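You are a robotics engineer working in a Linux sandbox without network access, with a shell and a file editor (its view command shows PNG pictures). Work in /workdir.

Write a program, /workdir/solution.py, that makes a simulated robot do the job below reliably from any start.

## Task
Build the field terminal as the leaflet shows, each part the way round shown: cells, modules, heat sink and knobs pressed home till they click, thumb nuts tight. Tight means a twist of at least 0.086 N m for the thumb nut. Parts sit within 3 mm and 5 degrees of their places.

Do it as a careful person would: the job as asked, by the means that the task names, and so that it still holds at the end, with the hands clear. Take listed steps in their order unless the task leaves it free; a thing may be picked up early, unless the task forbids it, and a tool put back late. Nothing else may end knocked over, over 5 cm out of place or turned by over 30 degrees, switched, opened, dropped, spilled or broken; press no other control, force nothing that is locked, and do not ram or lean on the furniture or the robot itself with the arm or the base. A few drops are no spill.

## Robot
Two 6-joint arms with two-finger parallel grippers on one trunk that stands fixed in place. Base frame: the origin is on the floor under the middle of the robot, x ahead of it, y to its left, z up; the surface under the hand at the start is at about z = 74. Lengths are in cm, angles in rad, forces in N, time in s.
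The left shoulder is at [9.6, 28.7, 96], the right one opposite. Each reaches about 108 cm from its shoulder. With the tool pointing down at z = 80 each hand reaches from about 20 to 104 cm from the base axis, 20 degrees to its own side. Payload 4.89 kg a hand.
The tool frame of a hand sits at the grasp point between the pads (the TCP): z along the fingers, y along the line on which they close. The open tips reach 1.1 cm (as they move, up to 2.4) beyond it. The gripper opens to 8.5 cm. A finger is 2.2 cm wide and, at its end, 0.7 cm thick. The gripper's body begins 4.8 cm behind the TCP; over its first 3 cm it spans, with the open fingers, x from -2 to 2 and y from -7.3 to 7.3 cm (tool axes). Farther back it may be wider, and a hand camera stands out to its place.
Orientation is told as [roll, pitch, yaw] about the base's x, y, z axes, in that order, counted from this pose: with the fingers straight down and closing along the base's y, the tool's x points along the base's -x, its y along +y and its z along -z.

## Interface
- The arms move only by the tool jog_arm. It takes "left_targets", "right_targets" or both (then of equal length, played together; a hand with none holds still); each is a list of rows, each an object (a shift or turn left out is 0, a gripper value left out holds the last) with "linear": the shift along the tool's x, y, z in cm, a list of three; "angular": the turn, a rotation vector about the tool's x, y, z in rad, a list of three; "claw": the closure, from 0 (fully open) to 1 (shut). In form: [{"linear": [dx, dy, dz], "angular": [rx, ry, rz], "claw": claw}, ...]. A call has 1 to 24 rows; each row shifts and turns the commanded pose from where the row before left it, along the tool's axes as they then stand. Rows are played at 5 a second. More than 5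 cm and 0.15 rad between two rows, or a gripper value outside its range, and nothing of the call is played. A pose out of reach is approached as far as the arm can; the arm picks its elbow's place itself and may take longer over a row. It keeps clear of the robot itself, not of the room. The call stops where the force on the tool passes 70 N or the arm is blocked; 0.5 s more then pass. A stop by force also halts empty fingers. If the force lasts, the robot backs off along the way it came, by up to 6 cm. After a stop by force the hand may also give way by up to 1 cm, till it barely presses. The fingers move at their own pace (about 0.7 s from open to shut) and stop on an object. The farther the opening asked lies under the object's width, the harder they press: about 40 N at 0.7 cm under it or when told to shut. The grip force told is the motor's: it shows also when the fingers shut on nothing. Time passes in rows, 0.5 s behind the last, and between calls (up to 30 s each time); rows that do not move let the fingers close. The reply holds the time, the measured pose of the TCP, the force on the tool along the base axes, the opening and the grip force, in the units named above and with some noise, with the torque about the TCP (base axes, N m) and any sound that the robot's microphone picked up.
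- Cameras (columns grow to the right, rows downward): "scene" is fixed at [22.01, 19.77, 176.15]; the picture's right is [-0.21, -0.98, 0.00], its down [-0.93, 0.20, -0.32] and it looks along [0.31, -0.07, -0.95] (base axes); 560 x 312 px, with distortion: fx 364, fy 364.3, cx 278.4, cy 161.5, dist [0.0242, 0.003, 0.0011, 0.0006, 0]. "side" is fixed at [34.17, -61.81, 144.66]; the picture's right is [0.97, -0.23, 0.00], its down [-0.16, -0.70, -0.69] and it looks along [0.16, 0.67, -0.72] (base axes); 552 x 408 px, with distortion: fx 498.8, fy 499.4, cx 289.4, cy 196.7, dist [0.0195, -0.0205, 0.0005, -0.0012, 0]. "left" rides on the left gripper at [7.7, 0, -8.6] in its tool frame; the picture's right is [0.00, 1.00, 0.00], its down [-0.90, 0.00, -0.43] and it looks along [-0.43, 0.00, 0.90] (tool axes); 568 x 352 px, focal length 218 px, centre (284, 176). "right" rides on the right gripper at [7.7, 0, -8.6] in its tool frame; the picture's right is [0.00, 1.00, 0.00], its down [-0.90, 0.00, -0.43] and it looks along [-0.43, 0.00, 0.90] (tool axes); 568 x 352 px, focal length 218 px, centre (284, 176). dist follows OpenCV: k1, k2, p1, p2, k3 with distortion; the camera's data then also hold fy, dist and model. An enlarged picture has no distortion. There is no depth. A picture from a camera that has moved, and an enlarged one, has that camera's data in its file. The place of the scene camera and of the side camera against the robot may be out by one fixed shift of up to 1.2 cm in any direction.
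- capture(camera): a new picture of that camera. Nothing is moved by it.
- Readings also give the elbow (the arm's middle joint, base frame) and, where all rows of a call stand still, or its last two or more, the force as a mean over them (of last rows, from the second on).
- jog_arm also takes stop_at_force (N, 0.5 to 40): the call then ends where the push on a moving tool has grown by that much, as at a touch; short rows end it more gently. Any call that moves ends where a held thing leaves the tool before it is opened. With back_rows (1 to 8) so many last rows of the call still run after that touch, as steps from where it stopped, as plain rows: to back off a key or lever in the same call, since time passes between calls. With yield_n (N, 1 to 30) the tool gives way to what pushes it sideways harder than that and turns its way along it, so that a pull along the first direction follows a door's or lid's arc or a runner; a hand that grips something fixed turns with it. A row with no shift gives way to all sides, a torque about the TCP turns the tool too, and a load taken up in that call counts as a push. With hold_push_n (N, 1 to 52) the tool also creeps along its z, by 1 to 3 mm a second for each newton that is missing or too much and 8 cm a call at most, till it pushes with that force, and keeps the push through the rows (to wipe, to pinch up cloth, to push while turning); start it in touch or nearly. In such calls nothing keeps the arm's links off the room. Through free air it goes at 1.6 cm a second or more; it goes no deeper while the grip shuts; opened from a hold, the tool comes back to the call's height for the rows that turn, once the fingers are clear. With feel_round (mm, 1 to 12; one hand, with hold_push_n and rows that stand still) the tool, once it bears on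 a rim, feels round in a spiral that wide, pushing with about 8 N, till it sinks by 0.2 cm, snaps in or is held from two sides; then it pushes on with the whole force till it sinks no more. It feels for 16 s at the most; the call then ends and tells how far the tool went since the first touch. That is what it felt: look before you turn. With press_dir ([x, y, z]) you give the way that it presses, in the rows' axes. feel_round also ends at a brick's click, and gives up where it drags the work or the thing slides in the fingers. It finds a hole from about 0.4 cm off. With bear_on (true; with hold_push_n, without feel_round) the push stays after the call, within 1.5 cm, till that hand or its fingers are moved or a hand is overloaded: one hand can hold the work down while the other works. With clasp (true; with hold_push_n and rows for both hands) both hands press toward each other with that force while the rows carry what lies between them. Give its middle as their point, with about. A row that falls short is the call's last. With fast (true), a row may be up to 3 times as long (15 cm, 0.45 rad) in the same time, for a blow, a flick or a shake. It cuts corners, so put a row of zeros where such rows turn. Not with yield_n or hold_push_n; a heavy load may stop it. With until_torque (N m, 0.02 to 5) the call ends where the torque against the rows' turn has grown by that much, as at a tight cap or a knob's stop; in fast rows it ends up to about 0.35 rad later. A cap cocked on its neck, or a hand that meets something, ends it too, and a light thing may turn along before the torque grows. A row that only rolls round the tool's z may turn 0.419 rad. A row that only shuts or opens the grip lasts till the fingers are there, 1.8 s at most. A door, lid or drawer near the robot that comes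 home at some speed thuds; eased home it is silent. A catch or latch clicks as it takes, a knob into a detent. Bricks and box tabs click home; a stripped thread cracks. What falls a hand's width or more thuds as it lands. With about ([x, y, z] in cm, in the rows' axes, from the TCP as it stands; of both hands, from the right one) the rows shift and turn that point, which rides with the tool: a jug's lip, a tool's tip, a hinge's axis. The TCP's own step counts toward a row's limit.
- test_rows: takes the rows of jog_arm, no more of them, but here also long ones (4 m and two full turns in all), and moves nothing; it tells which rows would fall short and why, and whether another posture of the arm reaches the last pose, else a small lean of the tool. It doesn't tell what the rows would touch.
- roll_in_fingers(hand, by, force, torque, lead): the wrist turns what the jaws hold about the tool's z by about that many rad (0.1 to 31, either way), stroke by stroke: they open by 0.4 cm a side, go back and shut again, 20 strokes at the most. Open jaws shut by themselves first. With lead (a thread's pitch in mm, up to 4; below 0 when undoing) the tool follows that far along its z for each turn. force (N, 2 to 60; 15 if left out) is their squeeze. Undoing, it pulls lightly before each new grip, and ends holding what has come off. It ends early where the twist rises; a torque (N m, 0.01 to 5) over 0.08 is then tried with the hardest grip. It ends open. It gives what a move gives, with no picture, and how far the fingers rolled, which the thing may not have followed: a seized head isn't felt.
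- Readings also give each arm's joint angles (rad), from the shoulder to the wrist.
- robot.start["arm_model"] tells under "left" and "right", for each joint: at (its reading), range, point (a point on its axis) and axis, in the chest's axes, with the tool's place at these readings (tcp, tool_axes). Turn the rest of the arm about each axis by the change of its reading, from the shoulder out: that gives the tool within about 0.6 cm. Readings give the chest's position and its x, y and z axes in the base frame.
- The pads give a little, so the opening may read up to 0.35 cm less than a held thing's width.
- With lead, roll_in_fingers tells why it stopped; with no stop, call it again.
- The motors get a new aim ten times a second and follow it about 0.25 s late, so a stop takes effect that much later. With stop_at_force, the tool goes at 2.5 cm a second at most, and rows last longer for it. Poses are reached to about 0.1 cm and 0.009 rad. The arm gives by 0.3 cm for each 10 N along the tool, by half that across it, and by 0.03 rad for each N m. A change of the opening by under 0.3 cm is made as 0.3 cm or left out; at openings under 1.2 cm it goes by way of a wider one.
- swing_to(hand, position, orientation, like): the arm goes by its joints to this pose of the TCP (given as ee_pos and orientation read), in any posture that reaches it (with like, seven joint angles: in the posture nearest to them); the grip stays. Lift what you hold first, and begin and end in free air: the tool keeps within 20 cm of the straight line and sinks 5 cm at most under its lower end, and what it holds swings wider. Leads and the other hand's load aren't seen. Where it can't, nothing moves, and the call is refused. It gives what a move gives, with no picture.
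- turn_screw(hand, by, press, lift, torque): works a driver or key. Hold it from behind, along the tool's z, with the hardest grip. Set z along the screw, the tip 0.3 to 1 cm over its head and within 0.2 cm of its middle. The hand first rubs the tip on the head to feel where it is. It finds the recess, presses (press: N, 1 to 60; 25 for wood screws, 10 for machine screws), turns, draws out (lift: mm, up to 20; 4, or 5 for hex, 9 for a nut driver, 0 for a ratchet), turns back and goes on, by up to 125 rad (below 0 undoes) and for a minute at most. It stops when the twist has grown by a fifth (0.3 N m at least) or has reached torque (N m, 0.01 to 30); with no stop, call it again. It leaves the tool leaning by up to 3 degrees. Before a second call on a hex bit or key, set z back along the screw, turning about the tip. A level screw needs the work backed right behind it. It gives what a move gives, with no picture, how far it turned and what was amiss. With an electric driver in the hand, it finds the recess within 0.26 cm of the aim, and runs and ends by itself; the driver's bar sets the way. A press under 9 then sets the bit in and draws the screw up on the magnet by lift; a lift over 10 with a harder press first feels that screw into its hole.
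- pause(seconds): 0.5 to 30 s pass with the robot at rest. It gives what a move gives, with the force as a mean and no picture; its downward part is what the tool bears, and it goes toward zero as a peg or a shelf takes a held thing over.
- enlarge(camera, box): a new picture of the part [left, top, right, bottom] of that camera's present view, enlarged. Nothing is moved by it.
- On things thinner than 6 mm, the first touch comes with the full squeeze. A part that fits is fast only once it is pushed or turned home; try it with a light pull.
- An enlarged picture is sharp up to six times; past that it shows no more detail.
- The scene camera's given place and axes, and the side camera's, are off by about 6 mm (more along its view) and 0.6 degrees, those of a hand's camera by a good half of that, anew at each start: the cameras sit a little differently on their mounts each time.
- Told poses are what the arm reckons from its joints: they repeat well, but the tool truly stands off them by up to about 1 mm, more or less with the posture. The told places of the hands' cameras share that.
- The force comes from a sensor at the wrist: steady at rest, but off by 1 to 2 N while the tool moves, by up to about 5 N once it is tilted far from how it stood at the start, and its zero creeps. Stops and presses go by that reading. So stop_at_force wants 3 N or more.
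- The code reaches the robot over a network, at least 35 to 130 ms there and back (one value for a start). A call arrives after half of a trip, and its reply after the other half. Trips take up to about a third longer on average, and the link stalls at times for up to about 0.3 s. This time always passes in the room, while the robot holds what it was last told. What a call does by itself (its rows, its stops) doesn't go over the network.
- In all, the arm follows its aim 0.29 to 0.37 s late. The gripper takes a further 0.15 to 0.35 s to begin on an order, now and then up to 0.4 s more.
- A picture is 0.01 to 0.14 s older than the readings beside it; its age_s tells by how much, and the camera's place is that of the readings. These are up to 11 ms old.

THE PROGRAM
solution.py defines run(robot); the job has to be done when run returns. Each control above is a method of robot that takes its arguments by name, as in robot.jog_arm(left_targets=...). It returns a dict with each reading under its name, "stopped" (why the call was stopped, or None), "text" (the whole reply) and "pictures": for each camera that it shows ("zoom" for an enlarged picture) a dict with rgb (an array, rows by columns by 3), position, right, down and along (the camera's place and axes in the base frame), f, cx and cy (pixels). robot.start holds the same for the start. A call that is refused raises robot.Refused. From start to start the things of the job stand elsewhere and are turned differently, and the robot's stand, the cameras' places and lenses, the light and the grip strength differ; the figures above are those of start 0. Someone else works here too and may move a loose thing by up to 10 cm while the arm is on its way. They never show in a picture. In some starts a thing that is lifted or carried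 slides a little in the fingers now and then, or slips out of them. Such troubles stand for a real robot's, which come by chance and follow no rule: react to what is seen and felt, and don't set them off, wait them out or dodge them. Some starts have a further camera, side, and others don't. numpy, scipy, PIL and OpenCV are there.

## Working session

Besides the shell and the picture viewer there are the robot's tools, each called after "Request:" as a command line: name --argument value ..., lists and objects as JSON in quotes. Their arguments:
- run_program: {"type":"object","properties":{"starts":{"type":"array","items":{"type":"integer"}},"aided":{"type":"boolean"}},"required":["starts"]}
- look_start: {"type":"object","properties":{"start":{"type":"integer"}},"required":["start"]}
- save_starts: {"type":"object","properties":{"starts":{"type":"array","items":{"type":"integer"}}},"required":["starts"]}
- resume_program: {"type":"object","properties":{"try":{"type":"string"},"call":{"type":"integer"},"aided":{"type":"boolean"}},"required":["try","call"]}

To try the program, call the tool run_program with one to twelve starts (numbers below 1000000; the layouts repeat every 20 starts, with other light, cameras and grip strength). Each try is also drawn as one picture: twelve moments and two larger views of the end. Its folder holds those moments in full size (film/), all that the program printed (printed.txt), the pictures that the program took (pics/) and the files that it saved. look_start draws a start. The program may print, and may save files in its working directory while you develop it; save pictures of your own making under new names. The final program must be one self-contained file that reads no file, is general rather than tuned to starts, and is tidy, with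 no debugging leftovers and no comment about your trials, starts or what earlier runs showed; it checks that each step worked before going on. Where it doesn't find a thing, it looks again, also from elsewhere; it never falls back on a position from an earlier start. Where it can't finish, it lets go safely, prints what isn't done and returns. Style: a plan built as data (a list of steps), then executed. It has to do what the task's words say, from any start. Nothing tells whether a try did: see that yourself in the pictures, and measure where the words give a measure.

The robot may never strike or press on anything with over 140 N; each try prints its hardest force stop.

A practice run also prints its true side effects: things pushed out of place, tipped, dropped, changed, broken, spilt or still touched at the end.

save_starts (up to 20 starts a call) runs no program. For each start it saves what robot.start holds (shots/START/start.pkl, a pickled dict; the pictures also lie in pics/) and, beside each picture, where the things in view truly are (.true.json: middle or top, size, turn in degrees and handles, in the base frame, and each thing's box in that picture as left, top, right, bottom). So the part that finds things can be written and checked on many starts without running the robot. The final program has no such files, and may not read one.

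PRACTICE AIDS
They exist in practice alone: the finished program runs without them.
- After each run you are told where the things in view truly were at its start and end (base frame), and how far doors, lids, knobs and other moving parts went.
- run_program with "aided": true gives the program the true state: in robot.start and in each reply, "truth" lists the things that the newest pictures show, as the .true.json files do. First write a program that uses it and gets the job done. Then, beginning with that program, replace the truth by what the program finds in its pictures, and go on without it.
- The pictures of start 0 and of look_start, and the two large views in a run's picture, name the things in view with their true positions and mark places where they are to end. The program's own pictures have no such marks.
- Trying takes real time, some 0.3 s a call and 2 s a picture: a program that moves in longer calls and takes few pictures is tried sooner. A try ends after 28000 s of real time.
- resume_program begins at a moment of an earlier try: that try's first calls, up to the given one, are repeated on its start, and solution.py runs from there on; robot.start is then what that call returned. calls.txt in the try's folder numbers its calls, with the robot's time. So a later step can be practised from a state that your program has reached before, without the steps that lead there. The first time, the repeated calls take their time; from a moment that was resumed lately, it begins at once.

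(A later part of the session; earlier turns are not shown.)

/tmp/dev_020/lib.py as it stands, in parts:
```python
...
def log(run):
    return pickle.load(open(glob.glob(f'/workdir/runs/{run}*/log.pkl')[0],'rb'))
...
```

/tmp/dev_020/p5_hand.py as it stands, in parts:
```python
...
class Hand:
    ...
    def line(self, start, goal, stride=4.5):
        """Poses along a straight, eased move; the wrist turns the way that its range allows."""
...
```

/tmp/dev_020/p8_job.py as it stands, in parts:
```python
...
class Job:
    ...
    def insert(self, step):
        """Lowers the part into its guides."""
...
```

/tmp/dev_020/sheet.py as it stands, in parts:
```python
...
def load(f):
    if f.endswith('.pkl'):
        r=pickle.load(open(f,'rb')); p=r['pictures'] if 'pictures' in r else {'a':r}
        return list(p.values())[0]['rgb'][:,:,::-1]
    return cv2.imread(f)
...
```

```bash
cd /workdir; awk '/===== thumb nut 3/{f=1} f' runs/022_start81/notes.txt | head -75 | sed -E 's/ +/ /g' | cut -c1-150
```

```text
[512 1180s] ===== thumb nut 3
[514 1184s] grasp [51.74 7.57 74.53] 0.0 ('left', 0.79, 0, 0, 0, 0.0, 2.3)
[516 1187s] nearby [(0.92, 51.6, 7.6)]
[517 1187s] close look [-0.02 0.06 0. -0. -0. -0. ] 0.94
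[521 1195s] at grasp [-0.04 0.02 0.03 -0. 0. 0. ] tool [-0.01 -0.03 -0.01] 0.8
[522 1197s] shut 1.57 35.4 [-0.7 0.4 0.7]
[523 1197s] load [ 0.06 -0.07 -0. ]/0.90 [ 0.05 -0.06 0.01]/0.92 [ 0.03 -0.11 0.05]/0.91 [-0.02 0.01 0. ]
[526 1205s] case [-0.02 0.06 0.06 -0. 0. -0. ] 0.82
[530 1208s] load [ 0.08 0.09 -0. ]/0.95 [-0. -0. 0.16]/0.93 [ 0.12 0.09 -0.02]/0.95 [-0. -0.03 0. ]
[531 1208s] case [ 0.02 -0.05 -0.02 -0. 0. -0. ] 0.84
[531 1208s] pin [ 0.02 0. 0.03 0. -0. 0. ] 0.99
[532 1211s] align [-0.01 0.02 0. ] [-0. 0. 0.]
[533 1213s] touch [0. 0.04 0.64] [-1.1 0.8 0.6]
[534 1215s] push [0.01 0.01 0.58] [-3. 1.9 9.1]
[537 1218s] load [-0.02 -0.05 -0. ]/0.92 [ 0.02 -0.01 -0.07]/0.94 [ 0.12 0.08 -0.21]/0.97 [ 0.01 -0.03 -0. ]
[538 1218s] case [ 0.03 0. -0.03 0. -0. -0. ] 0.89
[538 1218s] pin [-0.01 -0. 0. 0. 0. -0. ] 0.98
[540 1224s] align [ 0.01 -0.02 0.1 ] [0. 0. 0.01]
[541 1226s] touch [ 0.01 -0.02 0.96] [-0.8 -0.1 1.8]
[542 1227s] push [ 0.05 -0.02 0.94] [-2.3 0.5 8.7]
[545 1230s] load [-0.02 -0.01 -0. ]/0.89 [-0. 0. -0.03]/0.90 [ 0.09 0.09 -0.16]/0.90 [ 0.01 -0.03 -0. ]
[546 1230s] case [-0.09 0.13 0.01 -0. -0. 0. ] 0.89
[546 1230s] pin [-0. 0.04 0.01 0. 0. 0. ] 0.96
[547 1233s] align [ 0.01 0.01 -0.13] [0. 0. 0.01]
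[548 1234s] touch [ 0.02 -0.01 0.95] [-0.6 0.3 1.4]
[549 1236s] push [ 0.03 -0.01 0.95] [-1.9 0.9 6.9]
[552 1238s] load [-0. -0.01 -0. ]/0.92 [ 0.01 0. -0.01]/0.92 [ 0.11 0.1 -0.17]/0.97 [ 0.02 -0.03 -0. ]
[553 1238s] case [ 0.01 -0.03 -0. 0. -0. -0. ] 0.89
[553 1238s] pin [-0.03 -0.04 -0.01 0. 0. -0. ] 0.95
[557 1248s] align [-0.02 -0.01 0.05] [-0. -0. -0.]
[558 1251s] touch [-0.01 0.01 0.63] [-0.8 0.4 1. ]
[559 1252s] push [-0. 0.02 0.62] [-3.2 1.4 8.3]
[562 1256s] load [-0. 0.03 -0. ]/0.93 [-0.01 0.02 0.02]/0.93 [ 0.1 0.12 -0.14]/0.95 [ 0.01 -0.02 0. ]
[563 1256s] case [-0.04 -0. 0. -0. 0. 0. ] 0.88
[563 1256s] pin [-0.01 0.04 0.01 -0. -0. -0. ] 0.98
[567 1266s] align [-0. 0. -0.] [ 0. 0. -0.]
[568 1268s] touch [0.01 0.03 0.64] [-1.2 0. 1. ]
[569 1270s] push [0.01 0.03 0.64] [-3.7 0.8 8.7]
[572 1273s] load [-0.05 -0.05 -0. ]/0.86 [ 0.01 0.01 -0.11]/0.90 [ 0.1 0.1 -0.24]/0.91 [ 0.02 -0.03 0. ]
[573 1273s] case [ 0.05 0.06 -0.03 0. -0. -0.01] 0.89
[573 1273s] pin [-0.03 0.02 0. 0. 0. 0. ] 0.98
[574 1276s] align [ 0.02 0.01 -0.08] [0. 0. 0.01]
[575 1278s] touch [ 0.01 -0. 1. ] [-0.7 0.1 1.2]
[576 1279s] push [ 0.02 -0.01 1. ] [-1.6 0.7 7. ]
[579 1282s] load [ 0.06 0.06 -0. ]/0.91 [0.01 0.01 0.09]/0.88 [ 0.13 0.12 -0.09]/0.91 [ 0.01 -0.03 0. ]
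[580 1282s] case [ 0.01 0.01 0.01 0. -0. -0. ] 0.88
[580 1282s] pin [-0.02 0.03 0.01 0. 0. -0. ] 0.98
[582 1287s] align [-0.03 0.01 -0.1 ] [-0. 0. -0.]
[583 1288s] touch [-0.04 -0. 0.98] [-1.4 0.5 1.8]
[584 1290s] push [-0.02 -0.01 0.97] [-2.7 1.4 8.3]
[587 1293s] load [ 0. 0. -0.]/0.93 [ 0.02 0.01 -0.02]/0.94 [ 0.11 0.11 -0.16]/0.95 [ 0.02 -0.02 0. ]
[588 1293s] case [ 0.01 0. 0.01 0. 0. -0. ] 0.89
[588 1293s] pin [-0.03 0.01 0. 0. 0. 0. ] 0.98
[591 1300s] align [ 0.03 -0.02 -0.08] [-0. -0. 0.]
[592 1301s] touch [ 0.04 -0.02 0.98] [-0.7 0.4 1.2]
[593 1303s] push [ 0.05 -0.01 0.97] [ 0. -0.2 8.4]
[596 1306s] load [ 0.01 -0.02 -0. ]/0.92 [ 0.02 -0.01 -0.01]/0.94 [ 0.13 0.11 -0.19]/0.97 [ 0.02 -0.02 -0. ]
[597 1306s] case [-0. -0.01 -0.02 -0. 0. 0. ] 0.88
[597 1306s] pin [-0.04 0. -0. 0. 0. 0. ] 0.98
[599 1311s] align [-0.02 -0.01 0.01] [-0. -0.01 -0. ]
[600 1313s] touch [-0.01 -0.02 1.01] [-1. 0.6 1.2]
[601 1315s] push [0.05 0.04 0.91] [-1.5 2.4 7.1]
[604 1317s] load [-0.05 -0. -0. ]/0.91 [-0.02 0.02 -0.05]/0.92 [ 0.08 0.12 -0.2 ]/0.94 [ 0.01 -0.02 0. ]
[605 1317s] case [ 0.03 -0.02 -0.02 0. -0. 0. ] 0.88
[605 1317s] pin [-0.03 0.02 0. 0. -0. 0. ] 0.98
[607 1322s] align [ 0. 0.01 -0.1 ] [ 0.01 -0. 0. ]
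[608 1324s] touch [ 0.01 -0. 0.98] [-1.7 0.6 1.5]
[609 1326s] push [ 0.03 -0.01 0.98] [-3.2 0.8 8.4]
[610 1327s] TROUBLE the thumb nut 3 does not go in
[610 1327s] ===== thumb nut 3
[613 1330s] case [-0.06 0.03 0.07 -0. 0. 0.01] 0.82
[617 1334s] load [ 0.02 -0.01 -0. ]/0.93 [ 0.03 -0. -0.03]/0.94 [ 0.14 0.11 -0.19]/0.98 [ 0.01 -0.02 -0. ]
[618 1334s] case [ 0.04 -0.02 -0.04 0. -0. -0. ] 0.87
[618 1334s] pin [-0.01 -0.01 0.02 0. 0. 0. ] 0.98
[619 1337s] align [-0. -0.03 0.05] [0. 0. 0.]
```

```bash
cd /workdir; awk '/===== thumb nut 4/{f=1} f' runs/022_start75/notes.txt | sed -E 's/ +/ /g' | cut -c1-150 | head -70; cat /tmp/v2.py
```

```text
[563 1430s] ===== thumb nut 4
[565 1433s] grasp [89.47 19.12 74.53] 0.0 ('left', 4.97, 0, 0, 0, 0.0, 1.3)
[567 1437s] nearby [(0.94, 89.4, 19.2)]
[568 1437s] close look [-0.05 0.06 0. 0. -0. -0. ] 0.91
[572 1445s] at grasp [ 0.01 -0. -0.02 0. 0. 0. ] tool [-0.11 0.12 -0.02] 0.84
[573 1448s] shut 1.47 35.8 [-0.7 0.2 1.2]
[574 1448s] load [-0.09 -0.05 0. ]/0.87 [-0.08 -0.02 0.03]/0.89 [-0.11 0.03 0.08]/0.90 [0.02 0.01 0. ]
[575 1449s] STOP stopped in row 6 (left hand): the held thing left the tool; the commanded pose is now the measured one
[575 1449s] TROUBLE the left arm was stopped: stopped in row 6 (left hand): the held thing left the tool; the commanded pose is now the measured one
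[575 1449s] ===== thumb nut 4
[579 1460s] changes False [(67.0, 20.0, 0.98), (66.9, 9.4, 0.95), (71.6, 20.2, 0.92), (70.5, 9.2, 0.91)]
[586 1475s] stray 0.3 [72.22 20.42 74.03] 0.33 [72.38 20.51 74.68] 0.38 0.06 0.87
[586 1475s] stray 0.3 [72.23 20.42 74.29] 0.39 [72.62 20.46 74.75] 1.97 2.7 0.77
[586 1475s] stray 0.28 [69.61 20.52 74.24] 0.17 [69.59 20.58 74.64] 1.62 -2.8 0.94
[586 1475s] stray 0.28 [70.48 20.5 74.13] 0.19 [70.14 20.59 74.71] 0.34 0.05 0.93
[586 1475s] stray 0.25 [72.3 20.61 74.28] 0.32 [72.31 20.39 74.39] 1.6 -1.58 0.85
[586 1475s] underside 1.97 89 0.59
[586 1475s] underside 1.17 111 0.07
[592 1487s] stray 0.29 [71.94 9.26 74.03] 0.38 [72.24 9.22 74.94] 1.11 -0.25 0.79
[592 1487s] stray 0.29 [71.94 9.25 74.19] 0.31 [72.1 9.29 75.06] 2.62 -2.95 0.84
[592 1487s] stray 0.28 [69.95 9.4 73.84] 0.17 [69.36 9.28 74.72] 2.83 3.11 0.9
[592 1487s] stray 0.28 [69.96 9.37 74.03] 0.23 [69.82 9.35 74.94] 0.51 -0.13 0.9
[592 1487s] stray 0.25 [71.73 9.25 75.08] 0.25 [72.1 9.21 74.31] 1.59 -1.62 0.85
[592 1487s] underside 1.11 104 0.04
[592 1487s] underside 2.04 125 0.5
[598 1499s] stray 0.29 [66.31 18.32 73.83] 0.19 [66.41 18.21 74.36] 0.45 -0.0 0.8
[598 1499s] stray 0.29 [66.31 18.37 74.14] 0.24 [66.37 19.27 74.54] 2.62 -3.11 0.76
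[598 1499s] stray 0.29 [68.96 20.53 74.19] 0.17 [68.63 20.52 75.21] 2.58 -3.0 0.93
[598 1499s] stray 0.29 [69.08 20.51 74.03] 0.21 [68.52 20.48 75.15] 0.92 0.14 0.93
[598 1499s] stray 0.25 [67.56 20.5 74.28] 0.19 [67.76 20.39 74.52] 1.41 -0.0 0.91
[604 1511s] stray 0.3 [65.99 9.99 74.24] -2.08 [66.54 10.07 72.07] 3.07 -3.14 0.93
[604 1511s] stray 0.3 [65.89 9.99 74.73] 0.32 [66.2 10.75 74.89] 0.61 0.02 0.67
[604 1511s] stray 0.28 [68.64 9.31 74.08] 0.18 [68.54 9.22 74.46] 0.31 -0.0 0.89
[604 1511s] stray 0.28 [67.05 9.63 74.99] 0.2 [66.94 9.45 75.07] 3.07 -3.14 0.94
[604 1511s] underside 0.61 0 0
[604 1511s] underside 2.53 99 0.01
[606 1518s] case [ 0.2 0.04 0.08 0. -0. 0.01] 0.89
[606 1518s] changes True [(66.3, 9.4, 0.99), (61.0, 9.3, 0.96), (63.6, 9.3, 0.95), (69.8, 9.0, 0.94)]
[612 1526s] stray 0.31 [65.9 9.91 73.94] 0.36 [66.08 10.63 75.2 ] 1.57 -0.04 0.85
[612 1526s] stray 0.31 [65.84 10.16 74.84] 0.36 [65.64 10.73 75.15] 1.31 -0.33 0.53
[612 1526s] stray 0.29 [65.93 11.82 74.63] 0.12 [66.23 11.95 74.22] 0.25 0.02 0.88
[612 1526s] stray 0.28 [62.2 9.55 74.29] 0.19 [61.98 9.67 75.02] 1.81 -2.93 0.94
[612 1526s] underside 1.31 118 0.52
[612 1526s] underside 1.83 134 0.06
[618 1538s] stray 0.31 [60.35 9.61 74.19] 0.35 [60.32 9.55 74.76] 2.83 3.11 0.96
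[618 1538s] stray 0.31 [60.35 9.59 74.13] 0.38 [60.28 9.49 74.63] 0.36 -0.01 0.95
[618 1538s] stray 0.31 [60.91 9.56 74.29] 0.35 [60.32 9.54 74.77] 2.84 3.12 0.96
[618 1538s] stray 0.28 [62.87 9.5 74.13] 0.25 [62.69 9.53 74.67] 0.82 0.02 0.94
[618 1538s] stray 0.26 [60.73 9.74 74.08] 0.4 [60.31 9.6 74.5 ] 1.52 1.65 0.96
[618 1538s] underside 0.36 0 0
[618 1538s] underside 2.78 168 0.1
[620 1546s] changes False [(66.4, 20.8, 0.98), (88.9, 19.2, 0.66), (71.8, 10.5, 0.23)]
[626 1554s] stray 0.93 [89.23 19. 74.54] 0.46 [89.27 18.87 74.66] 3.14 3.13 0.66
[626 1554s] stray 0.92 [89.37 19.01 74.33] 0.58 [89.28 18.87 74.47] 0.15 -0.01 0.65
[626 1554s] stray 0.89 [89.19 19.02 74.68] 0.54 [88.87 19.03 75.14] 1.79 -1.53 0.65
[626 1554s] underside 0.15 0 0
[626 1554s] underside 2.99 213 0.18
[632 1565s] stray 0.29 [71.88 9.27 74.29] 0.28 [71.96 9.27 75.18] 2.76 -3.05 0.22
[632 1565s] stray 0.29 [71.87 9.27 74.08] 0.34 [72.16 9.31 74.76] 0.49 0.13 0.19
[632 1565s] underside 0.49 0 0
[632 1565s] underside 2.65 112 0.12
[632 1565s] located 0.58 [89.28 18.87 74.47] 0.15 False
[632 1565s] grasp [89.28 18.87 74.47] 0.15 ('left', 4.71, 0, 0, 0, -0.6, 0.4)
[636 1579s] at grasp [ 0.12 0.3 0.06 0.08 -0.14 0. ] tool [-0.02 -0.05 0.06] 0.78
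[637 1581s] shut 1.56 39.2 [-0.9 -0.3 2. ]
[638 1581s] load [ 0.01 -0.06 -0. ]/0.56 [ 0.02 -0.02 0.03]/0.59 [-0.13 0. 0.1 ]/0.74 [-0.02 0.15 0. ]
[640 1588s] , in feel
 return self.play(self.line(self.aim, goal, stride), rest=rest, stop_at_force=force)
 ~~~~~~~~~^^^^^^^^^^^^^^^^^^^^^^^^^^^^^^^^^^^^^^^^^^^^^^^^^^^^^^^^^^^^^^^^^^^
 File "solution.py", line 950, in play
import sys; sys.path.insert(0,'/workdir/dev')
from lib import *
ims=[]; C={}
for a in sys.argv[1:]:
    run,n=a.split(':'); n=int(n)
    if run not in C: C[run]=log(run)[1]
    L=C[run]
    while not L[n-1][2]['pictures']: n+=1
    im=rgb(L,n).copy(); cv2.putText(im,f'{run[-2:]}:{n}',(5,20),0,.7,(0,0,255),2); ims.append(cv2.resize(im,(454,282),interpolation=cv2.INTER_AREA))
while len(ims)%3: ims.append(ims[0]*0)
cv2.imwrite('/tmp/a.jpg',np.vstack([np.hstack(ims[k:k+3]) for k in range(0,len(ims),3)]),[1,88])
```

```bash
cd /workdir; cat dev/lib.py | head -40; cat > /tmp/k2.py <<'E'
import sys; sys.path.insert(0,'/workdir/dev')
import pickle,glob,numpy as np
np.set_printoptions(precision=2,suppress=True)
shown=0
for run in ['020_start69','022_start81','022_start75']:
    start,L=pickle.load(open(f'/workdir/runs/{run}/log.pkl','rb'))
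    for i,(nm,k,r) in enumerate(L):
        if k.get('hold_push_n',0)>=25 and 'hold_push_n' not in L[i+1][1] or (run=='022_start81' and i in(533,541)):
            side='left' if 'left_targets' in k else 'right'
            s=f'{run[-2:]} {i+1} F{k["hold_push_n"]}: '
            for j in range(i-1,i+3):
                n2,k2,r2=L[j]
                rows=k2.get(side+'_targets',[])
                s+=f' [dz {-sum(x["linear"][2] for x in rows):.2f} z {r2[side+"_ee_pos"][2]:.2f} f {r2[side+"_ft_force"][2]:.0f}]'
            print(s)
            if not shown: print(r['text'][:600]); shown=1
E
timeout 300 python3 /tmp/k2.py
```

```text
import pickle,glob,os
_d=os.path.dirname(os.path.abspath(__file__))
for _f in sorted(glob.glob(_d+'/p[1-4]_*.py')): exec(compile(open(_f).read(),_f,'exec'))
np.set_printoptions(precision=3,suppress=True,linewidth=170)
from sheet import sheet
def pic(f): return list(pickle.load(open(f,'rb'))['pictures'].values())[0]
def draw(view,solids,pose,spacing=0.1,around=(),s=1):
    e=Edges(view,solids,pose,spacing,around); im=cv2.resize(view.rgb[:,:,::-1],None,fx=s,fy=s,interpolation=cv2.INTER_CUBIC)
    for p in view.project(apply(pose,e.points)): cv2.circle(im,tuple(np.round(((p+.5)*s-.5)*16).astype(int)),10,(255,0,255),-1,cv2.LINE_AA,4)
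    return im
def fit_shape(build,P,free,pics,pose,mount=None,reaches=(.25,.15,.1,.06,.04,.04),spacing=.12,pose_sp=(1,1,1e-4,1e-4,1e-4,.2),psp=.15,m0=np.zeros(6)):
    "refines shape parameters, the pose and (if not given) the camera mount"
    P=dict(P); m=m0 if mount is None else np.array(mount); P0=dict(P)
    for reach in reaches:
        S=build(P); V=np.vstack([s.corners for s in S]); dV=[]
        for k in free: dV.append((np.vstack([s.corners for s in build({**P,k:P[k]+1e-3})])-V)/1e-3)
        dV=np.array(dV).reshape(len(free),len(V),3); off=np.cumsum([0]+[len(s.corners) for s in S])
        E=np.vstack([s.edges[:,:2]+o for s,o in zip(S,off) if s.traced]); A,Bv=V[E[:,0]],V[E[:,1]]-V[E[:,0]]
        rows=[];rs=[];ws=[]
        for pc in pics:
            v=View(pc,twist(m)); g=Edges(v,S,pose,spacing)
            if not len(g.points): continue
            T=inv(v.pose)@pose; g.search(T,reach); r=g.misses(T); pts=g.points.copy()
            t=np.clip(((pts[:,None]-A)*Bv).sum(2)/(Bv*Bv).sum(1),0,1); d=np.linalg.norm(A+t[...,None]*Bv-pts[:,None],axis=2); e=d.argmin(1); t=t[np.arange(len(e)),e][:,None]
            J=[]
            for i in range(6): J.append((g.misses(T@twist(1e-4*np.eye(6)[i]))-r)/1e-4)
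            for i in range(6): J.append((g.misses(inv(v.told@twist(m+1e-4*np.eye(6)[i]))@pose)-r)/1e-4)
            for dv in dV:
                g.points=pts+1e-4*(dv[E[e,0]]*(1-t)+dv[E[e,1]]*t); J.append((g.misses(T)-r)/1e-4)
            rows.append(np.array(J).T);rs.append(r);ws.append(g.weight)
        J,r,w=np.vstack(rows),np.concatenate(rs),np.concatenate(ws)
        sp=np.r_[pose_sp,[.5,.5,.5,.01,.01,.01] if mount is None else [1e-5]*6,[psp]*len(free)]
        cur=np.r_[np.zeros(6),m if mount is None else np.zeros(6),[P[k]-P0[k] for k in free]]; st=np.zeros(len(sp))
        for width in np.linspace(.8,.25,8)*reach:
            mi=r+J@st; tr=w/(1+(mi/max(width,.015))**2)**2/.03**2
            N=J.T@(J*tr[:,None])+np.diag(sp**-2.); st-=np.linalg.solve(N,J.T@(tr*mi)+(cur+st)/sp**2)
        pose=pose@twist(st[:6]); m=m+st[6:12]
        for k,d in zip(free,st[12:]): P[k]+=d
    sd=np.sqrt(np.diag(np.linalg.inv(N)))
    print('inl',np.mean((np.abs(mi)<.025)&(w>.2)).round(2),'mad',np.median(np.abs(mi[w>.2])).round(4),'mount',m,'pose',pose[:3,3],np.degrees(heading(pose)).round(2))
69 109 F25:  [dz -0.00 z 77.28 f 14] [dz -0.00 z 77.19 f 25] [dz -0.00 z 77.08 f 0] [dz 2.50 z 78.45 f -0]
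time_s: 180.6
left_ee_pos: [39.89, 52.0, 106.03]
left_orientation: [-0.002, 0.002, -0.002]
left_ft_force: [-0.2, 0.6, 0.3]
left_mean force: [-0.07, 0.52, 0.24]
left_moment: [-0.08, 0.0, 0.01]
left_grip_width: 8.51
left_gripper_force: 0.0
left_joint angles: [-0.675, -0.387, 0.0, 2.089, 1.7, 1.571, -0.675]
left_elbow: [-6.09, 31.39, 135.42]
right_ee_pos: [68.83, 2.9, 77.19]
right_orientation: [-0.007, 0.005, -3.123]
right_ft_force: [-6.7, -4.4, 24.7]
right_mean force: [-6.35, -4.33, 22.94]
right_moment: [-0.04, 0.21, -0.06]
right_grip_width: 2.4
right_gripper_force: 40.9
right_joint angles: [0.4
69 287 F25:  [dz -0.00 z 78.21 f 13] [dz -0.00 z 78.14 f 26] [dz -0.00 z 78.04 f 1] [dz 2.50 z 79.37 f 0]
69 458 F25:  [dz -0.00 z 81.09 f 17] [dz -0.00 z 80.94 f 24] [dz -0.00 z 80.94 f 1] [dz 2.50 z 82.38 f -0]
81 106 F25:  [dz -0.00 z 77.27 f 15] [dz -0.00 z 77.19 f 25] [dz -0.00 z 77.20 f 0] [dz 2.50 z 78.42 f 0]
81 152 F25:  [dz -0.00 z 77.17 f 14] [dz -0.00 z 77.06 f 26] [dz -0.00 z 77.07 f 0] [dz 2.50 z 78.30 f 0]
81 279 F25:  [dz -0.00 z 78.18 f 15] [dz -0.00 z 78.06 f 25] [dz -0.00 z 77.97 f 0] [dz 2.50 z 79.29 f -0]
81 397 F25:  [dz -0.00 z 81.14 f 15] [dz -0.00 z 80.95 f 24] [dz -0.00 z 80.91 f 1] [dz 2.50 z 82.36 f 0]
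81 426 F25:  [dz -0.00 z 81.13 f 16] [dz -0.00 z 80.95 f 24] [dz -0.00 z 80.95 f 1] [dz 2.50 z 82.38 f 1]
81 534 F8:  [dz -1.38 z 81.48 f 1] [dz -0.00 z 81.42 f 9] [dz 1.17 z 82.19 f 0] [dz 0.60 z 82.80 f 0]
81 542 F8:  [dz -1.38 z 81.74 f 2] [dz -0.00 z 81.72 f 9] [dz 0.84 z 82.18 f 0] [dz 0.60 z 82.81 f 0]
75 120 F25:  [dz -0.00 z 77.17 f 16] [dz -0.00 z 77.08 f 25] [dz -0.00 z 77.07 f 0] [dz 2.50 z 78.31 f -0]
75 151 F25:  [dz -0.00 z 77.11 f 16] [dz -0.00 z 77.04 f 25] [dz -0.00 z 77.04 f -0] [dz 2.50 z 78.27 f -1]
75 287 F25:  [dz -0.00 z 78.24 f 14] [dz -0.00 z 78.11 f 24] [dz -0.00 z 78.02 f 0] [dz 2.50 z 79.39 f -0]
75 411 F25:  [dz -0.00 z 81.11 f 15] [dz -0.00 z 80.98 f 25] [dz -0.00 z 80.98 f 1] [dz 2.50 z 82.26 f 0]
75 441 F25:  [dz -0.00 z 81.07 f 15] [dz -0.00 z 80.95 f 26] [dz -0.00 z 80.85 f 1] [dz 2.50 z 82.28 f 1]
```

View /workdir/runs/021_start75/film/10_864s.png

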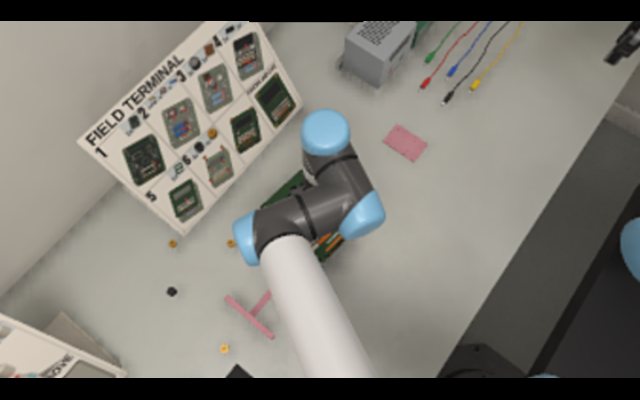

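```bash
cd /workdir; cat > /tmp/k3.py <<'E'
import sys,pickle,numpy as np
run=sys.argv[1]
start,L=pickle.load(open(f'/workdir/runs/{run}/log.pkl','rb'))
for rng in sys.argv[2:]:
    a,b=map(int,rng.split('-')); print()
    for j in range(a-1,b):
        n,k,r=L[j]
        if n in('enlarge','capture'): continue
        side='left' if 'left_targets' in k or k.get('hand')=='left' else 'right'
        rows=k.get(side+'_targets',[])
        print(j+1,n[:4],len(rows),{x:y for x,y in k.items() if 'targets' not in x and x!='press_dir'},'claw' if rows and 'claw' in rows[0] else '',f'dz {-sum(x["linear"][2] for x in rows):.2f} -> z {r[side+"_ee_pos"][2]:.2f} f {r[side+"_ft_force"][2]:.1f} w {r[side+"_grip_width"]}',(r['stopped'] or '')[:150], '|', ' '.join(l for l in r['text'].split('\n') if not l.startswith(('left_','right_','time_s','chest')))[:200])
E
timeout 300 python3 /tmp/k3.py 022_start81 394-401 532-542 335-341
```

```text
394 jog_ 8 {}  dz -0.00 -> z 82.25 f 0.9 w 1.8  | left joints allow a turn about the tool's z of: [2.967, -3.142]
395 jog_ 16 {'stop_at_force': 5}  dz -1.45 -> z 81.17 f 1.8 w 1.8 stopped in row 16 (left hand): the force on the tool changed by as much as was asked; the commanded pose now lies on the row's line, as far along as t | left joints allow a turn about the tool's z of: [2.967, -3.142] stopped in row 16 (left hand): the force on the tool changed by as much as was asked; the commanded pose now lies on the row's line, as 
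396 jog_ 6 {'hold_push_n': 15}  dz -0.00 -> z 81.14 f 14.9 w 1.8  | left joints allow a turn about the tool's z of: [2.967, -3.142]
397 jog_ 6 {'hold_push_n': 25}  dz -0.00 -> z 80.95 f 24.2 w 1.77  | left joints allow a turn about the tool's z of: [2.967, -3.142] heard: snap
398 jog_ 4 {} claw dz -0.00 -> z 80.91 f 1.1 w 2.64  | left joints allow a turn about the tool's z of: [2.967, -3.142]
399 jog_ 7 {}  dz 2.50 -> z 82.36 f 0.4 w 2.64  | left joints allow a turn about the tool's z of: [2.967, -3.142]
400 jog_ 4 {}  dz -0.00 -> z 82.35 f 0.8 w 2.64  | left joints allow a turn about the tool's z of: [2.967, -3.142]

532 jog_ 8 {}  dz -1.45 -> z 81.92 f 1.2 w 1.57  | left joints allow a turn about the tool's z of: [2.793, -3.142]
533 jog_ 15 {'stop_at_force': 5}  dz -1.38 -> z 81.48 f 0.6 w 1.51 stopped in row 7 (left hand): the force on the tool changed by as much as was asked; the commanded pose now lies on the row's line, as far along as th | left joints allow a turn about the tool's z of: [2.793, -3.142] stopped in row 7 (left hand): the force on the tool changed by as much as was asked; the commanded pose now lies on the row's line, as f
534 jog_ 6 {'hold_push_n': 8}  dz -0.00 -> z 81.42 f 9.1 w 1.51  | left joints allow a turn about the tool's z of: [2.793, -3.142]
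535 jog_ 6 {}  dz 1.17 -> z 82.19 f 0.4 w 1.51  | left joints allow a turn about the tool's z of: [2.793, -3.142]
536 jog_ 4 {'stop_at_force': 8}  dz 0.60 -> z 82.80 f 0.1 w 1.51  | left joints allow a turn about the tool's z of: [2.793, -3.142]
539 jog_ 8 {}  dz -1.33 -> z 81.42 f -1.4 w 1.51  | left joints allow a turn about the tool's z of: [2.793, -3.316]
540 jog_ 9 {}  dz 0.44 -> z 81.96 f 0.5 w 1.51  | left joints allow a turn about the tool's z of: [2.793, -3.142]
541 jog_ 15 {'stop_at_force': 5}  dz -1.38 -> z 81.74 f 1.8 w 1.51 stopped in row 7 (left hand): the force on the tool changed by as much as was asked; the commanded pose now lies on the row's line, as far along as th | left joints allow a turn about the tool's z of: [2.793, -3.142] stopped in row 7 (left hand): the force on the tool changed by as much as was asked; the commanded pose now lies on the row's line, as f
542 jog_ 6 {'hold_push_n': 8}  dz -0.00 -> z 81.72 f 8.7 w 1.51  | left joints allow a turn about the tool's z of: [2.793, -3.142]

335 jog_ 8 {}  dz -0.01 -> z 79.72 f -0.2 w 5.39  | right joints allow a turn about the tool's z of: [4.014, -1.92]
336 jog_ 13 {'stop_at_force': 5}  dz -1.10 -> z 78.85 f 3.3 w 5.39  | right joints allow a turn about the tool's z of: [4.014, -1.92]
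337 jog_ 6 {'hold_push_n': 8}  dz -0.00 -> z 78.84 f 7.6 w 5.39  | right joints allow a turn about the tool's z of: [4.014, -1.92]
338 jog_ 4 {} claw dz -0.00 -> z 78.85 f -0.2 w 5.8  | right joints allow a turn about the tool's z of: [4.014, -1.92]
339 jog_ 7 {}  dz 2.50 -> z 80.99 f -0.3 w 5.8  | right joints allow a turn about the tool's z of: [4.014, -1.92]
340 jog_ 4 {}  dz 1.77 -> z 82.77 f -0.8 w 5.8  | right joints allow a turn about the tool's z of: [4.014, -1.92]
341 jog_ 4 {}  dz 3.00 -> z 85.70 f -0.4 w 5.8  | right joints allow a turn about the tool's z of: [4.014, -1.92]
```

```bash
cd /workdir; cat > /tmp/k4.py <<'E'
import sys,glob,json,cv2,numpy as np
run=sys.argv[1]; ims=[]
for n in sys.argv[2:]:
    f=sorted(glob.glob(f'/workdir/runs/{run}/pics/{int(n):03d}_*.png'))[0]; im=cv2.imread(f); j=json.load(open(f[:-3]+'json'))
    print(n,j)
    ims.append((n,im,j))
E
python3 /tmp/k4.py 021_start75 490 492 500 507; cat dev/p3_see.py
```

```text
490 {'position': [68.34, 26.32, 85.15], 'right': [0.0035, 1.0, -0.0027], 'down': [0.9025, -0.002, 0.4308], 'along': [0.4308, -0.0039, -0.9025], 'f': 914.4, 'cx': 294.5, 'cy': 33.5, 'age_s': 0.085}
492 {'position': [68.34, 26.32, 85.15], 'right': [0.0035, 1.0, -0.0028], 'down': [0.9025, -0.0019, 0.4308], 'along': [0.4308, -0.004, -0.9025], 'f': 817.1, 'cx': 295.2, 'cy': 44.9, 'age_s': 0.08}
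500 {'position': [62.85, -2.35, 91.91], 'right': [0.6129, 0.7901, -0.0023], 'down': [0.7127, -0.5516, 0.4333], 'along': [0.3411, -0.2673, -0.9012], 'f': 634.8, 'cx': 297.1, 'cy': 69.8, 'age_s': 0.105}
507 {'position': [62.82, -2.32, 90.89], 'right': [0.6143, 0.789, -0.0032], 'down': [0.7112, -0.552, 0.4351], 'along': [0.3417, -0.2696, -0.9004], 'f': 609.6, 'cx': 299.4, 'cy': 55.9, 'age_s': 0.1}
# ----------------------------------------------------------------------------
# Pictures, and fitting shapes to the edges in them
# ----------------------------------------------------------------------------

class View:
    """One picture of a hand camera. `mount` corrects the camera's told place."""

    def __init__(self, picture, mount, clutter):
        self.rgb = picture['rgb']
        self.f, self.centre = picture['f'], np.array([picture['cx'], picture['cy']]) - 0.5
        self.size = np.array(self.rgb.shape[1::-1])
        self.told = shift(*picture['position'])
        axes = np.c_[picture['right'], picture['down'], picture['along']]
        self.told[:3, :3] = Rotation.from_matrix(axes).as_matrix()
        self.mount, self.clutter = mount, list(clutter)
        self.blurs, self.tones, self.hidden = {}, None, None

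    @property
    def pose(self):
        return self.told @ self.mount

    def pixels(self, points):
        return self.centre + self.f * points[..., :2] / np.maximum(points[..., 2:], 0.1)

    def project(self, points):
        return self.pixels(apply(inv(self.pose), points))

    def rays(self, pixels):
        flat = (np.asarray(pixels, float) - self.centre) / self.f
        return unit(np.c_[flat, np.ones(len(flat))]) @ self.pose[:3, :3].T

    def at_height(self, pixels, z):
        rays = self.rays(pixels)
        return self.pose[:3, 3] + rays * (z - self.pose[2, 3]) / np.minimum(rays[:, 2:], -1e-3)

    def inside(self, pixels, margin=0):
        return ((pixels >= margin) & (pixels <= self.size - 1 - margin)).all(-1)

    def shown(self, pixels):
        """Whether these pixels lie in the picture and not behind the hand."""
        if self.hidden is None:
            self.hidden = np.zeros(self.rgb.shape[:2], np.uint8)
            for solids, pose in self.clutter:
                for solid in solids:
                    corners = self.project(apply(pose, solid.corners)).clip(-9999, 9999).astype(np.int32)
                    cv2.fillConvexPoly(self.hidden, cv2.convexHull(corners), 1)
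        column, row = np.moveaxis(np.clip(pixels + 0.5, 0, self.size - 1).astype(int), -1, 0)
        return self.inside(pixels) & (self.hidden[row, column] == 0)

    def sample(self, pixels, blur=0.7):
        blur = round(blur * 2) / 2 + 0.2
        if blur not in self.blurs:
            self.blurs[blur] = cv2.GaussianBlur(self.rgb.astype(np.float32), (0, 0), blur)
        return lookup(self.blurs[blur], pixels)


def lookup(image, pixels):
    flat = np.asarray(pixels, np.float32).reshape(-1, 2)
    grid = np.zeros((len(flat) // 1024 + 1, 1024, 2), np.float32)
    grid.reshape(-1, 2)[:len(flat)] = flat
    values = cv2.remap(image, grid, None, cv2.INTER_LINEAR, borderMode=cv2.BORDER_REPLICATE)
    return values.reshape(len(grid) * 1024, -1)[:len(flat)].reshape(*pixels.shape[:-1], -1)


class Edges:
    """The edges of a shape that a view should show, with the change of colour across each.
    With `faint`, its outline against things of much the same colour is among them."""

    def __init__(self, view, solids, pose, spacing, around=(), faint=False):
        origin = view.pose[:3, 3]
        points, along, across = outline_points(solids, apply(inv(pose), origin), spacing)
        keep = view.inside(view.project(apply(pose, points)), 3)
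        points, along, across = points[keep], along[keep], across[keep]
        scene = [(solids, pose)] + list(around) + view.clutter
        sides = apply(pose, np.vstack([points - 0.03 * across, points + 0.03 * across])) - origin
        far, colour, shiny, owner = (a.reshape(2, len(points), *a.shape[1:]) for a in cast(scene, origin, unit(sides)))
        distance = np.linalg.norm(sides[:len(points)], axis=1)
        change = colour[1] - colour[0]
        keep = (owner[0] == 0) & (np.abs(far[0] - distance) < 0.6) & (far[1] > distance - 0.05)
        contrast = np.linalg.norm(change, axis=1)
        unsigned = faint & (contrast <= 30) & (owner[1] != 0)
        keep &= (contrast > 30) | unsigned
        self.view, self.points, self.along, self.across = view, points[keep], along[keep], across[keep]
        self.change, self.unsigned = unit(change[keep]), (shiny.any(0) | unsigned)[keep]

    def lay(self, to_camera):
        """Pixels, unit normals in the picture and pixels per cm."""
        points = apply(to_camera, self.points)
        pixels = self.view.pixels(points)
        along = unit(self.view.pixels(apply(to_camera, self.points + 0.01 * self.along)) - pixels)
        normals = np.c_[-along[:, 1], along[:, 0]]
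        across = self.view.pixels(apply(to_camera, self.points + 0.01 * self.across)) - pixels
        return pixels, normals * np.sign((normals * across).sum(1))[:, None], self.view.f / points[:, 2]

    def strength(self, steps):
        """How well steps of colour (edges along the first axis) suit the edges."""
        signed = np.einsum('nkc,nc->nk', steps, self.change)
        return np.where(self.unsigned[:, None], np.linalg.norm(steps, axis=-1), signed)

    def search(self, to_camera, reach):
        """Looks across each edge, up to `reach` cm, for the step of colour that suits it."""
        pixels, self.normals, self.scale = self.lay(to_camera)
        stride = np.maximum(reach * self.scale / 12, 0.25)
        offsets = stride[:, None] * np.arange(-14, 15)
        line = pixels[:, None] + offsets[..., None] * self.normals[:, None]
        side = self.normals[:, None, ::-1] * (1, -1) * np.maximum(stride, 1.0)[:, None, None]
        blur = max(0.5, 0.7 * np.median(stride))
        profile = sum(self.view.sample(line + k * side, blur) for k in (-1, 0, 1)) / 3
        steps = (profile[:, 2:] - profile[:, :-2]) * np.maximum(1.0 / stride, 1.0)[:, None, None]
        strength = self.strength(steps)
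        inner = strength[:, 1:-1]
        peaks = (inner >= strength[:, :-2]) & (inner > strength[:, 2:]) & (inner > 6)
        merit = peaks * np.sqrt(np.maximum(inner, 0)) * np.exp(-0.5 * (np.arange(-12, 13) / 8) ** 2)
        best, rows = merit.argmax(1), np.arange(len(pixels))
        a, b, c = (strength[rows, best + k] for k in range(3))
        offset = (best - 12 + 0.5 * (a - c) / np.minimum(a - 2 * b + c, -1e-6)) * stride
        self.found = pixels + offset[:, None] * self.normals
        self.weight = peaks.any(1) * np.clip(b / 30, 0, 1) * self.view.inside(self.found, 2)

    def misses(self, to_camera):
        pixels = self.view.pixels(apply(to_camera, self.points))
        return ((pixels - self.found) * self.normals).sum(1) / self.scale


def solve(groups, place, x, prior, spread, reaches):
    """Adjusts the parameters x till the edges lie on those of the pictures. `place(x, view)` gives the
    shape's pose before the camera. Returns x and the share of the edges that were met. Blur and gloss
    make a thing look a little fatter or thinner, which is allowed for by one more parameter."""
    groups = [g for g in groups if len(g.points)]
    if not groups:
        return x, 0.0
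    x, prior, spread = np.r_[x, 0], np.r_[prior, 0], np.r_[spread, 0.015]

    def misses(x):
        return np.concatenate([g.misses(place(x[:-1], g.view)) for g in groups]) + x[-1]

    for reach in reaches:
        for g in groups:
            g.search(place(x[:-1], g.view), reach)
        weight = np.concatenate([g.weight for g in groups])
        noise = np.hypot(0.4 / np.concatenate([g.scale for g in groups]), 0.012)
        base = misses(x)
        slopes = np.array([misses(x + step) - base for step in 1e-4 * np.eye(len(x))]).T / 1e-4
        step = np.zeros(len(x))
        for width in np.linspace(0.8, 0.25, 6) * reach:
            miss = base + slopes @ step
            trust = weight / (1 + (miss / np.maximum(width, 1.5 * noise)) ** 2) ** 2 / (3 * noise) ** 2
            normal = slopes.T @ (slopes * trust[:, None]) + np.diag(spread ** -2.0)
            step -= np.linalg.solve(normal, slopes.T @ (trust * miss) + (x + step - prior) / spread ** 2)
        x = x + step
    return x[:-1], float(np.mean((weight > 0.2) / (1 + (misses(x) / (2 * noise + 0.02)) ** 4)))


def fit(views, solids, pose, spread, rounds, spacing, around=(), faint=False):
    """The pose near the given one at which the solids suit the views, and the share of edges met.
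    `spread` tells how far it may be off: along and about its own axes, through its middle."""
    middle = shift(*np.mean([solid.middle for solid in solids], axis=0))
    x = np.zeros(6)

    def placed(x):
        return pose @ middle @ twist(x) @ inv(middle)

    for reaches in rounds:
        groups = [Edges(view, solids, placed(x), spacing, around, faint) for view in views]
        x, share = solve(groups, lambda x, view: inv(view.pose) @ placed(x), x, np.zeros(6),
                         np.maximum(spread, 1e-4), reaches)
    return placed(x), share
```

```bash
cd /workdir; cat > /tmp/k4.py <<'E'
import sys,glob,json,cv2,numpy as np
run=sys.argv[1]; ims=[]
for n in sys.argv[2:]:
    f=sorted(glob.glob(f'/workdir/runs/{run}/pics/{int(n):03d}_*.png'))[0]; im=cv2.imread(f); j=json.load(open(f[:-3]+'json'))
    u,v=np.meshgrid(np.linspace(-.16,.14,380),np.linspace(0.03,.33,380))
    w=cv2.remap(im,(j['cx']+j['f']*u).astype('f4'),(j['cy']+j['f']*v).astype('f4'),cv2.INTER_CUBIC)
    w=(255*(w/255.)**.5).astype('u1'); cv2.putText(w,n,(5,20),0,.7,(0,255,255),2)
    for y in range(0,380,38): cv2.line(w,(0,y),(14,y),(0,255,255),1)
    ims.append(w)
while len(ims)%3: ims.append(ims[0]*0)
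cv2.imwrite('/tmp/a.jpg',np.vstack([np.hstack(ims[k:k+3]) for k in range(0,len(ims),3)]))
E
python3 /tmp/k4.py 021_start75 492 500 507; sed -n 1,200p dev/p2_models.py | grep -n -A12 "def knob_shape\|def nut_shape\|def pin\|^SHAFT\|^STUD" | head -70
```

```text
9:STUDS = [(5.45 * a, 7.75 * b) for a, b in CORNERS]
10:SHAFTS = [(4.1, 0.0), (-4.1, 0.0)]
11-
12-
13:def pin(x, y, diameter, z0, z1):
14-    return [disc(x, y, diameter, z0, z1 - 0.15, STEEL, n=16, shiny=True),
15-            disc(x, y, diameter, z1 - 0.15, z1, STEEL, top=diameter - 0.2, n=16, shiny=True)]
16-
17-
18-def case_shape():
19-    solids = wall(rectangle(0, 0, 13.06, 17.46, 0.46), rectangle(0, 0, 12.56, 16.96, 0.31), 0.1, RIM, GREEN)
20-    solids += [box(0, 0, 12.4, 16.8, 0, FLOOR, BOARD, traced=False)]
21-    solids += frame(-2.3, 4.8, 3.48, 2.48, 0.2, FLOOR, 0.94, CREAM)
22-    solids += frame(2.8, 4.8, 1.88, 2.48, 0.2, FLOOR, 0.94, CREAM)
23-    solids += [box(-4.65, 4.8, 0.31, 2.6, FLOOR, 0.59, WHITE), box(2.8, 6.7, 1.81, 0.31, FLOOR, 0.59, YELLOW)]
24-    solids += wall(circle(0, 0.3, 3.09, 24), circle(0, 0.3, 2.7, 24), FLOOR, 1.07, SLATE)
25-    for y in (-3.1, -6.2):
--
99:def nut_shape():
100-    return [disc(0, 0, 1.15, 0, 0.22, BRASS, foot=True), disc(0, 0, 1.56, 0.22, 1.07, BRASS, foot=True),
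101-            disc(0, 0, 0.57, -0.005, 1.075, (60, 40, 15), n=16, foot=True)]
102-
103-
104:def knob_shape():
105-    return [disc(0, 0, 0.65, -0.005, 0.1, (10, 10, 10), n=16, foot=True), disc(0, 0, 1.77, 0, 1.3, BLACK, foot=True),
106-            disc(0, 0, 1.77, 1.3, 1.39, BLACK, top=1.6)]
107-
108-
109-def tip_reach(opening):
110-    """How far the fingertips stand beyond the TCP."""
111-    return 2.4 - 5.715 + np.sqrt(5.715 ** 2 - (opening / 2 - 0.55) ** 2)
112-
113-
114-def gripper_shape(opening):
115-    tip, y = tip_reach(opening), opening / 2
116-    solids = [box(0, 0, 4.4, 5.4, -16, -5.1)]
```

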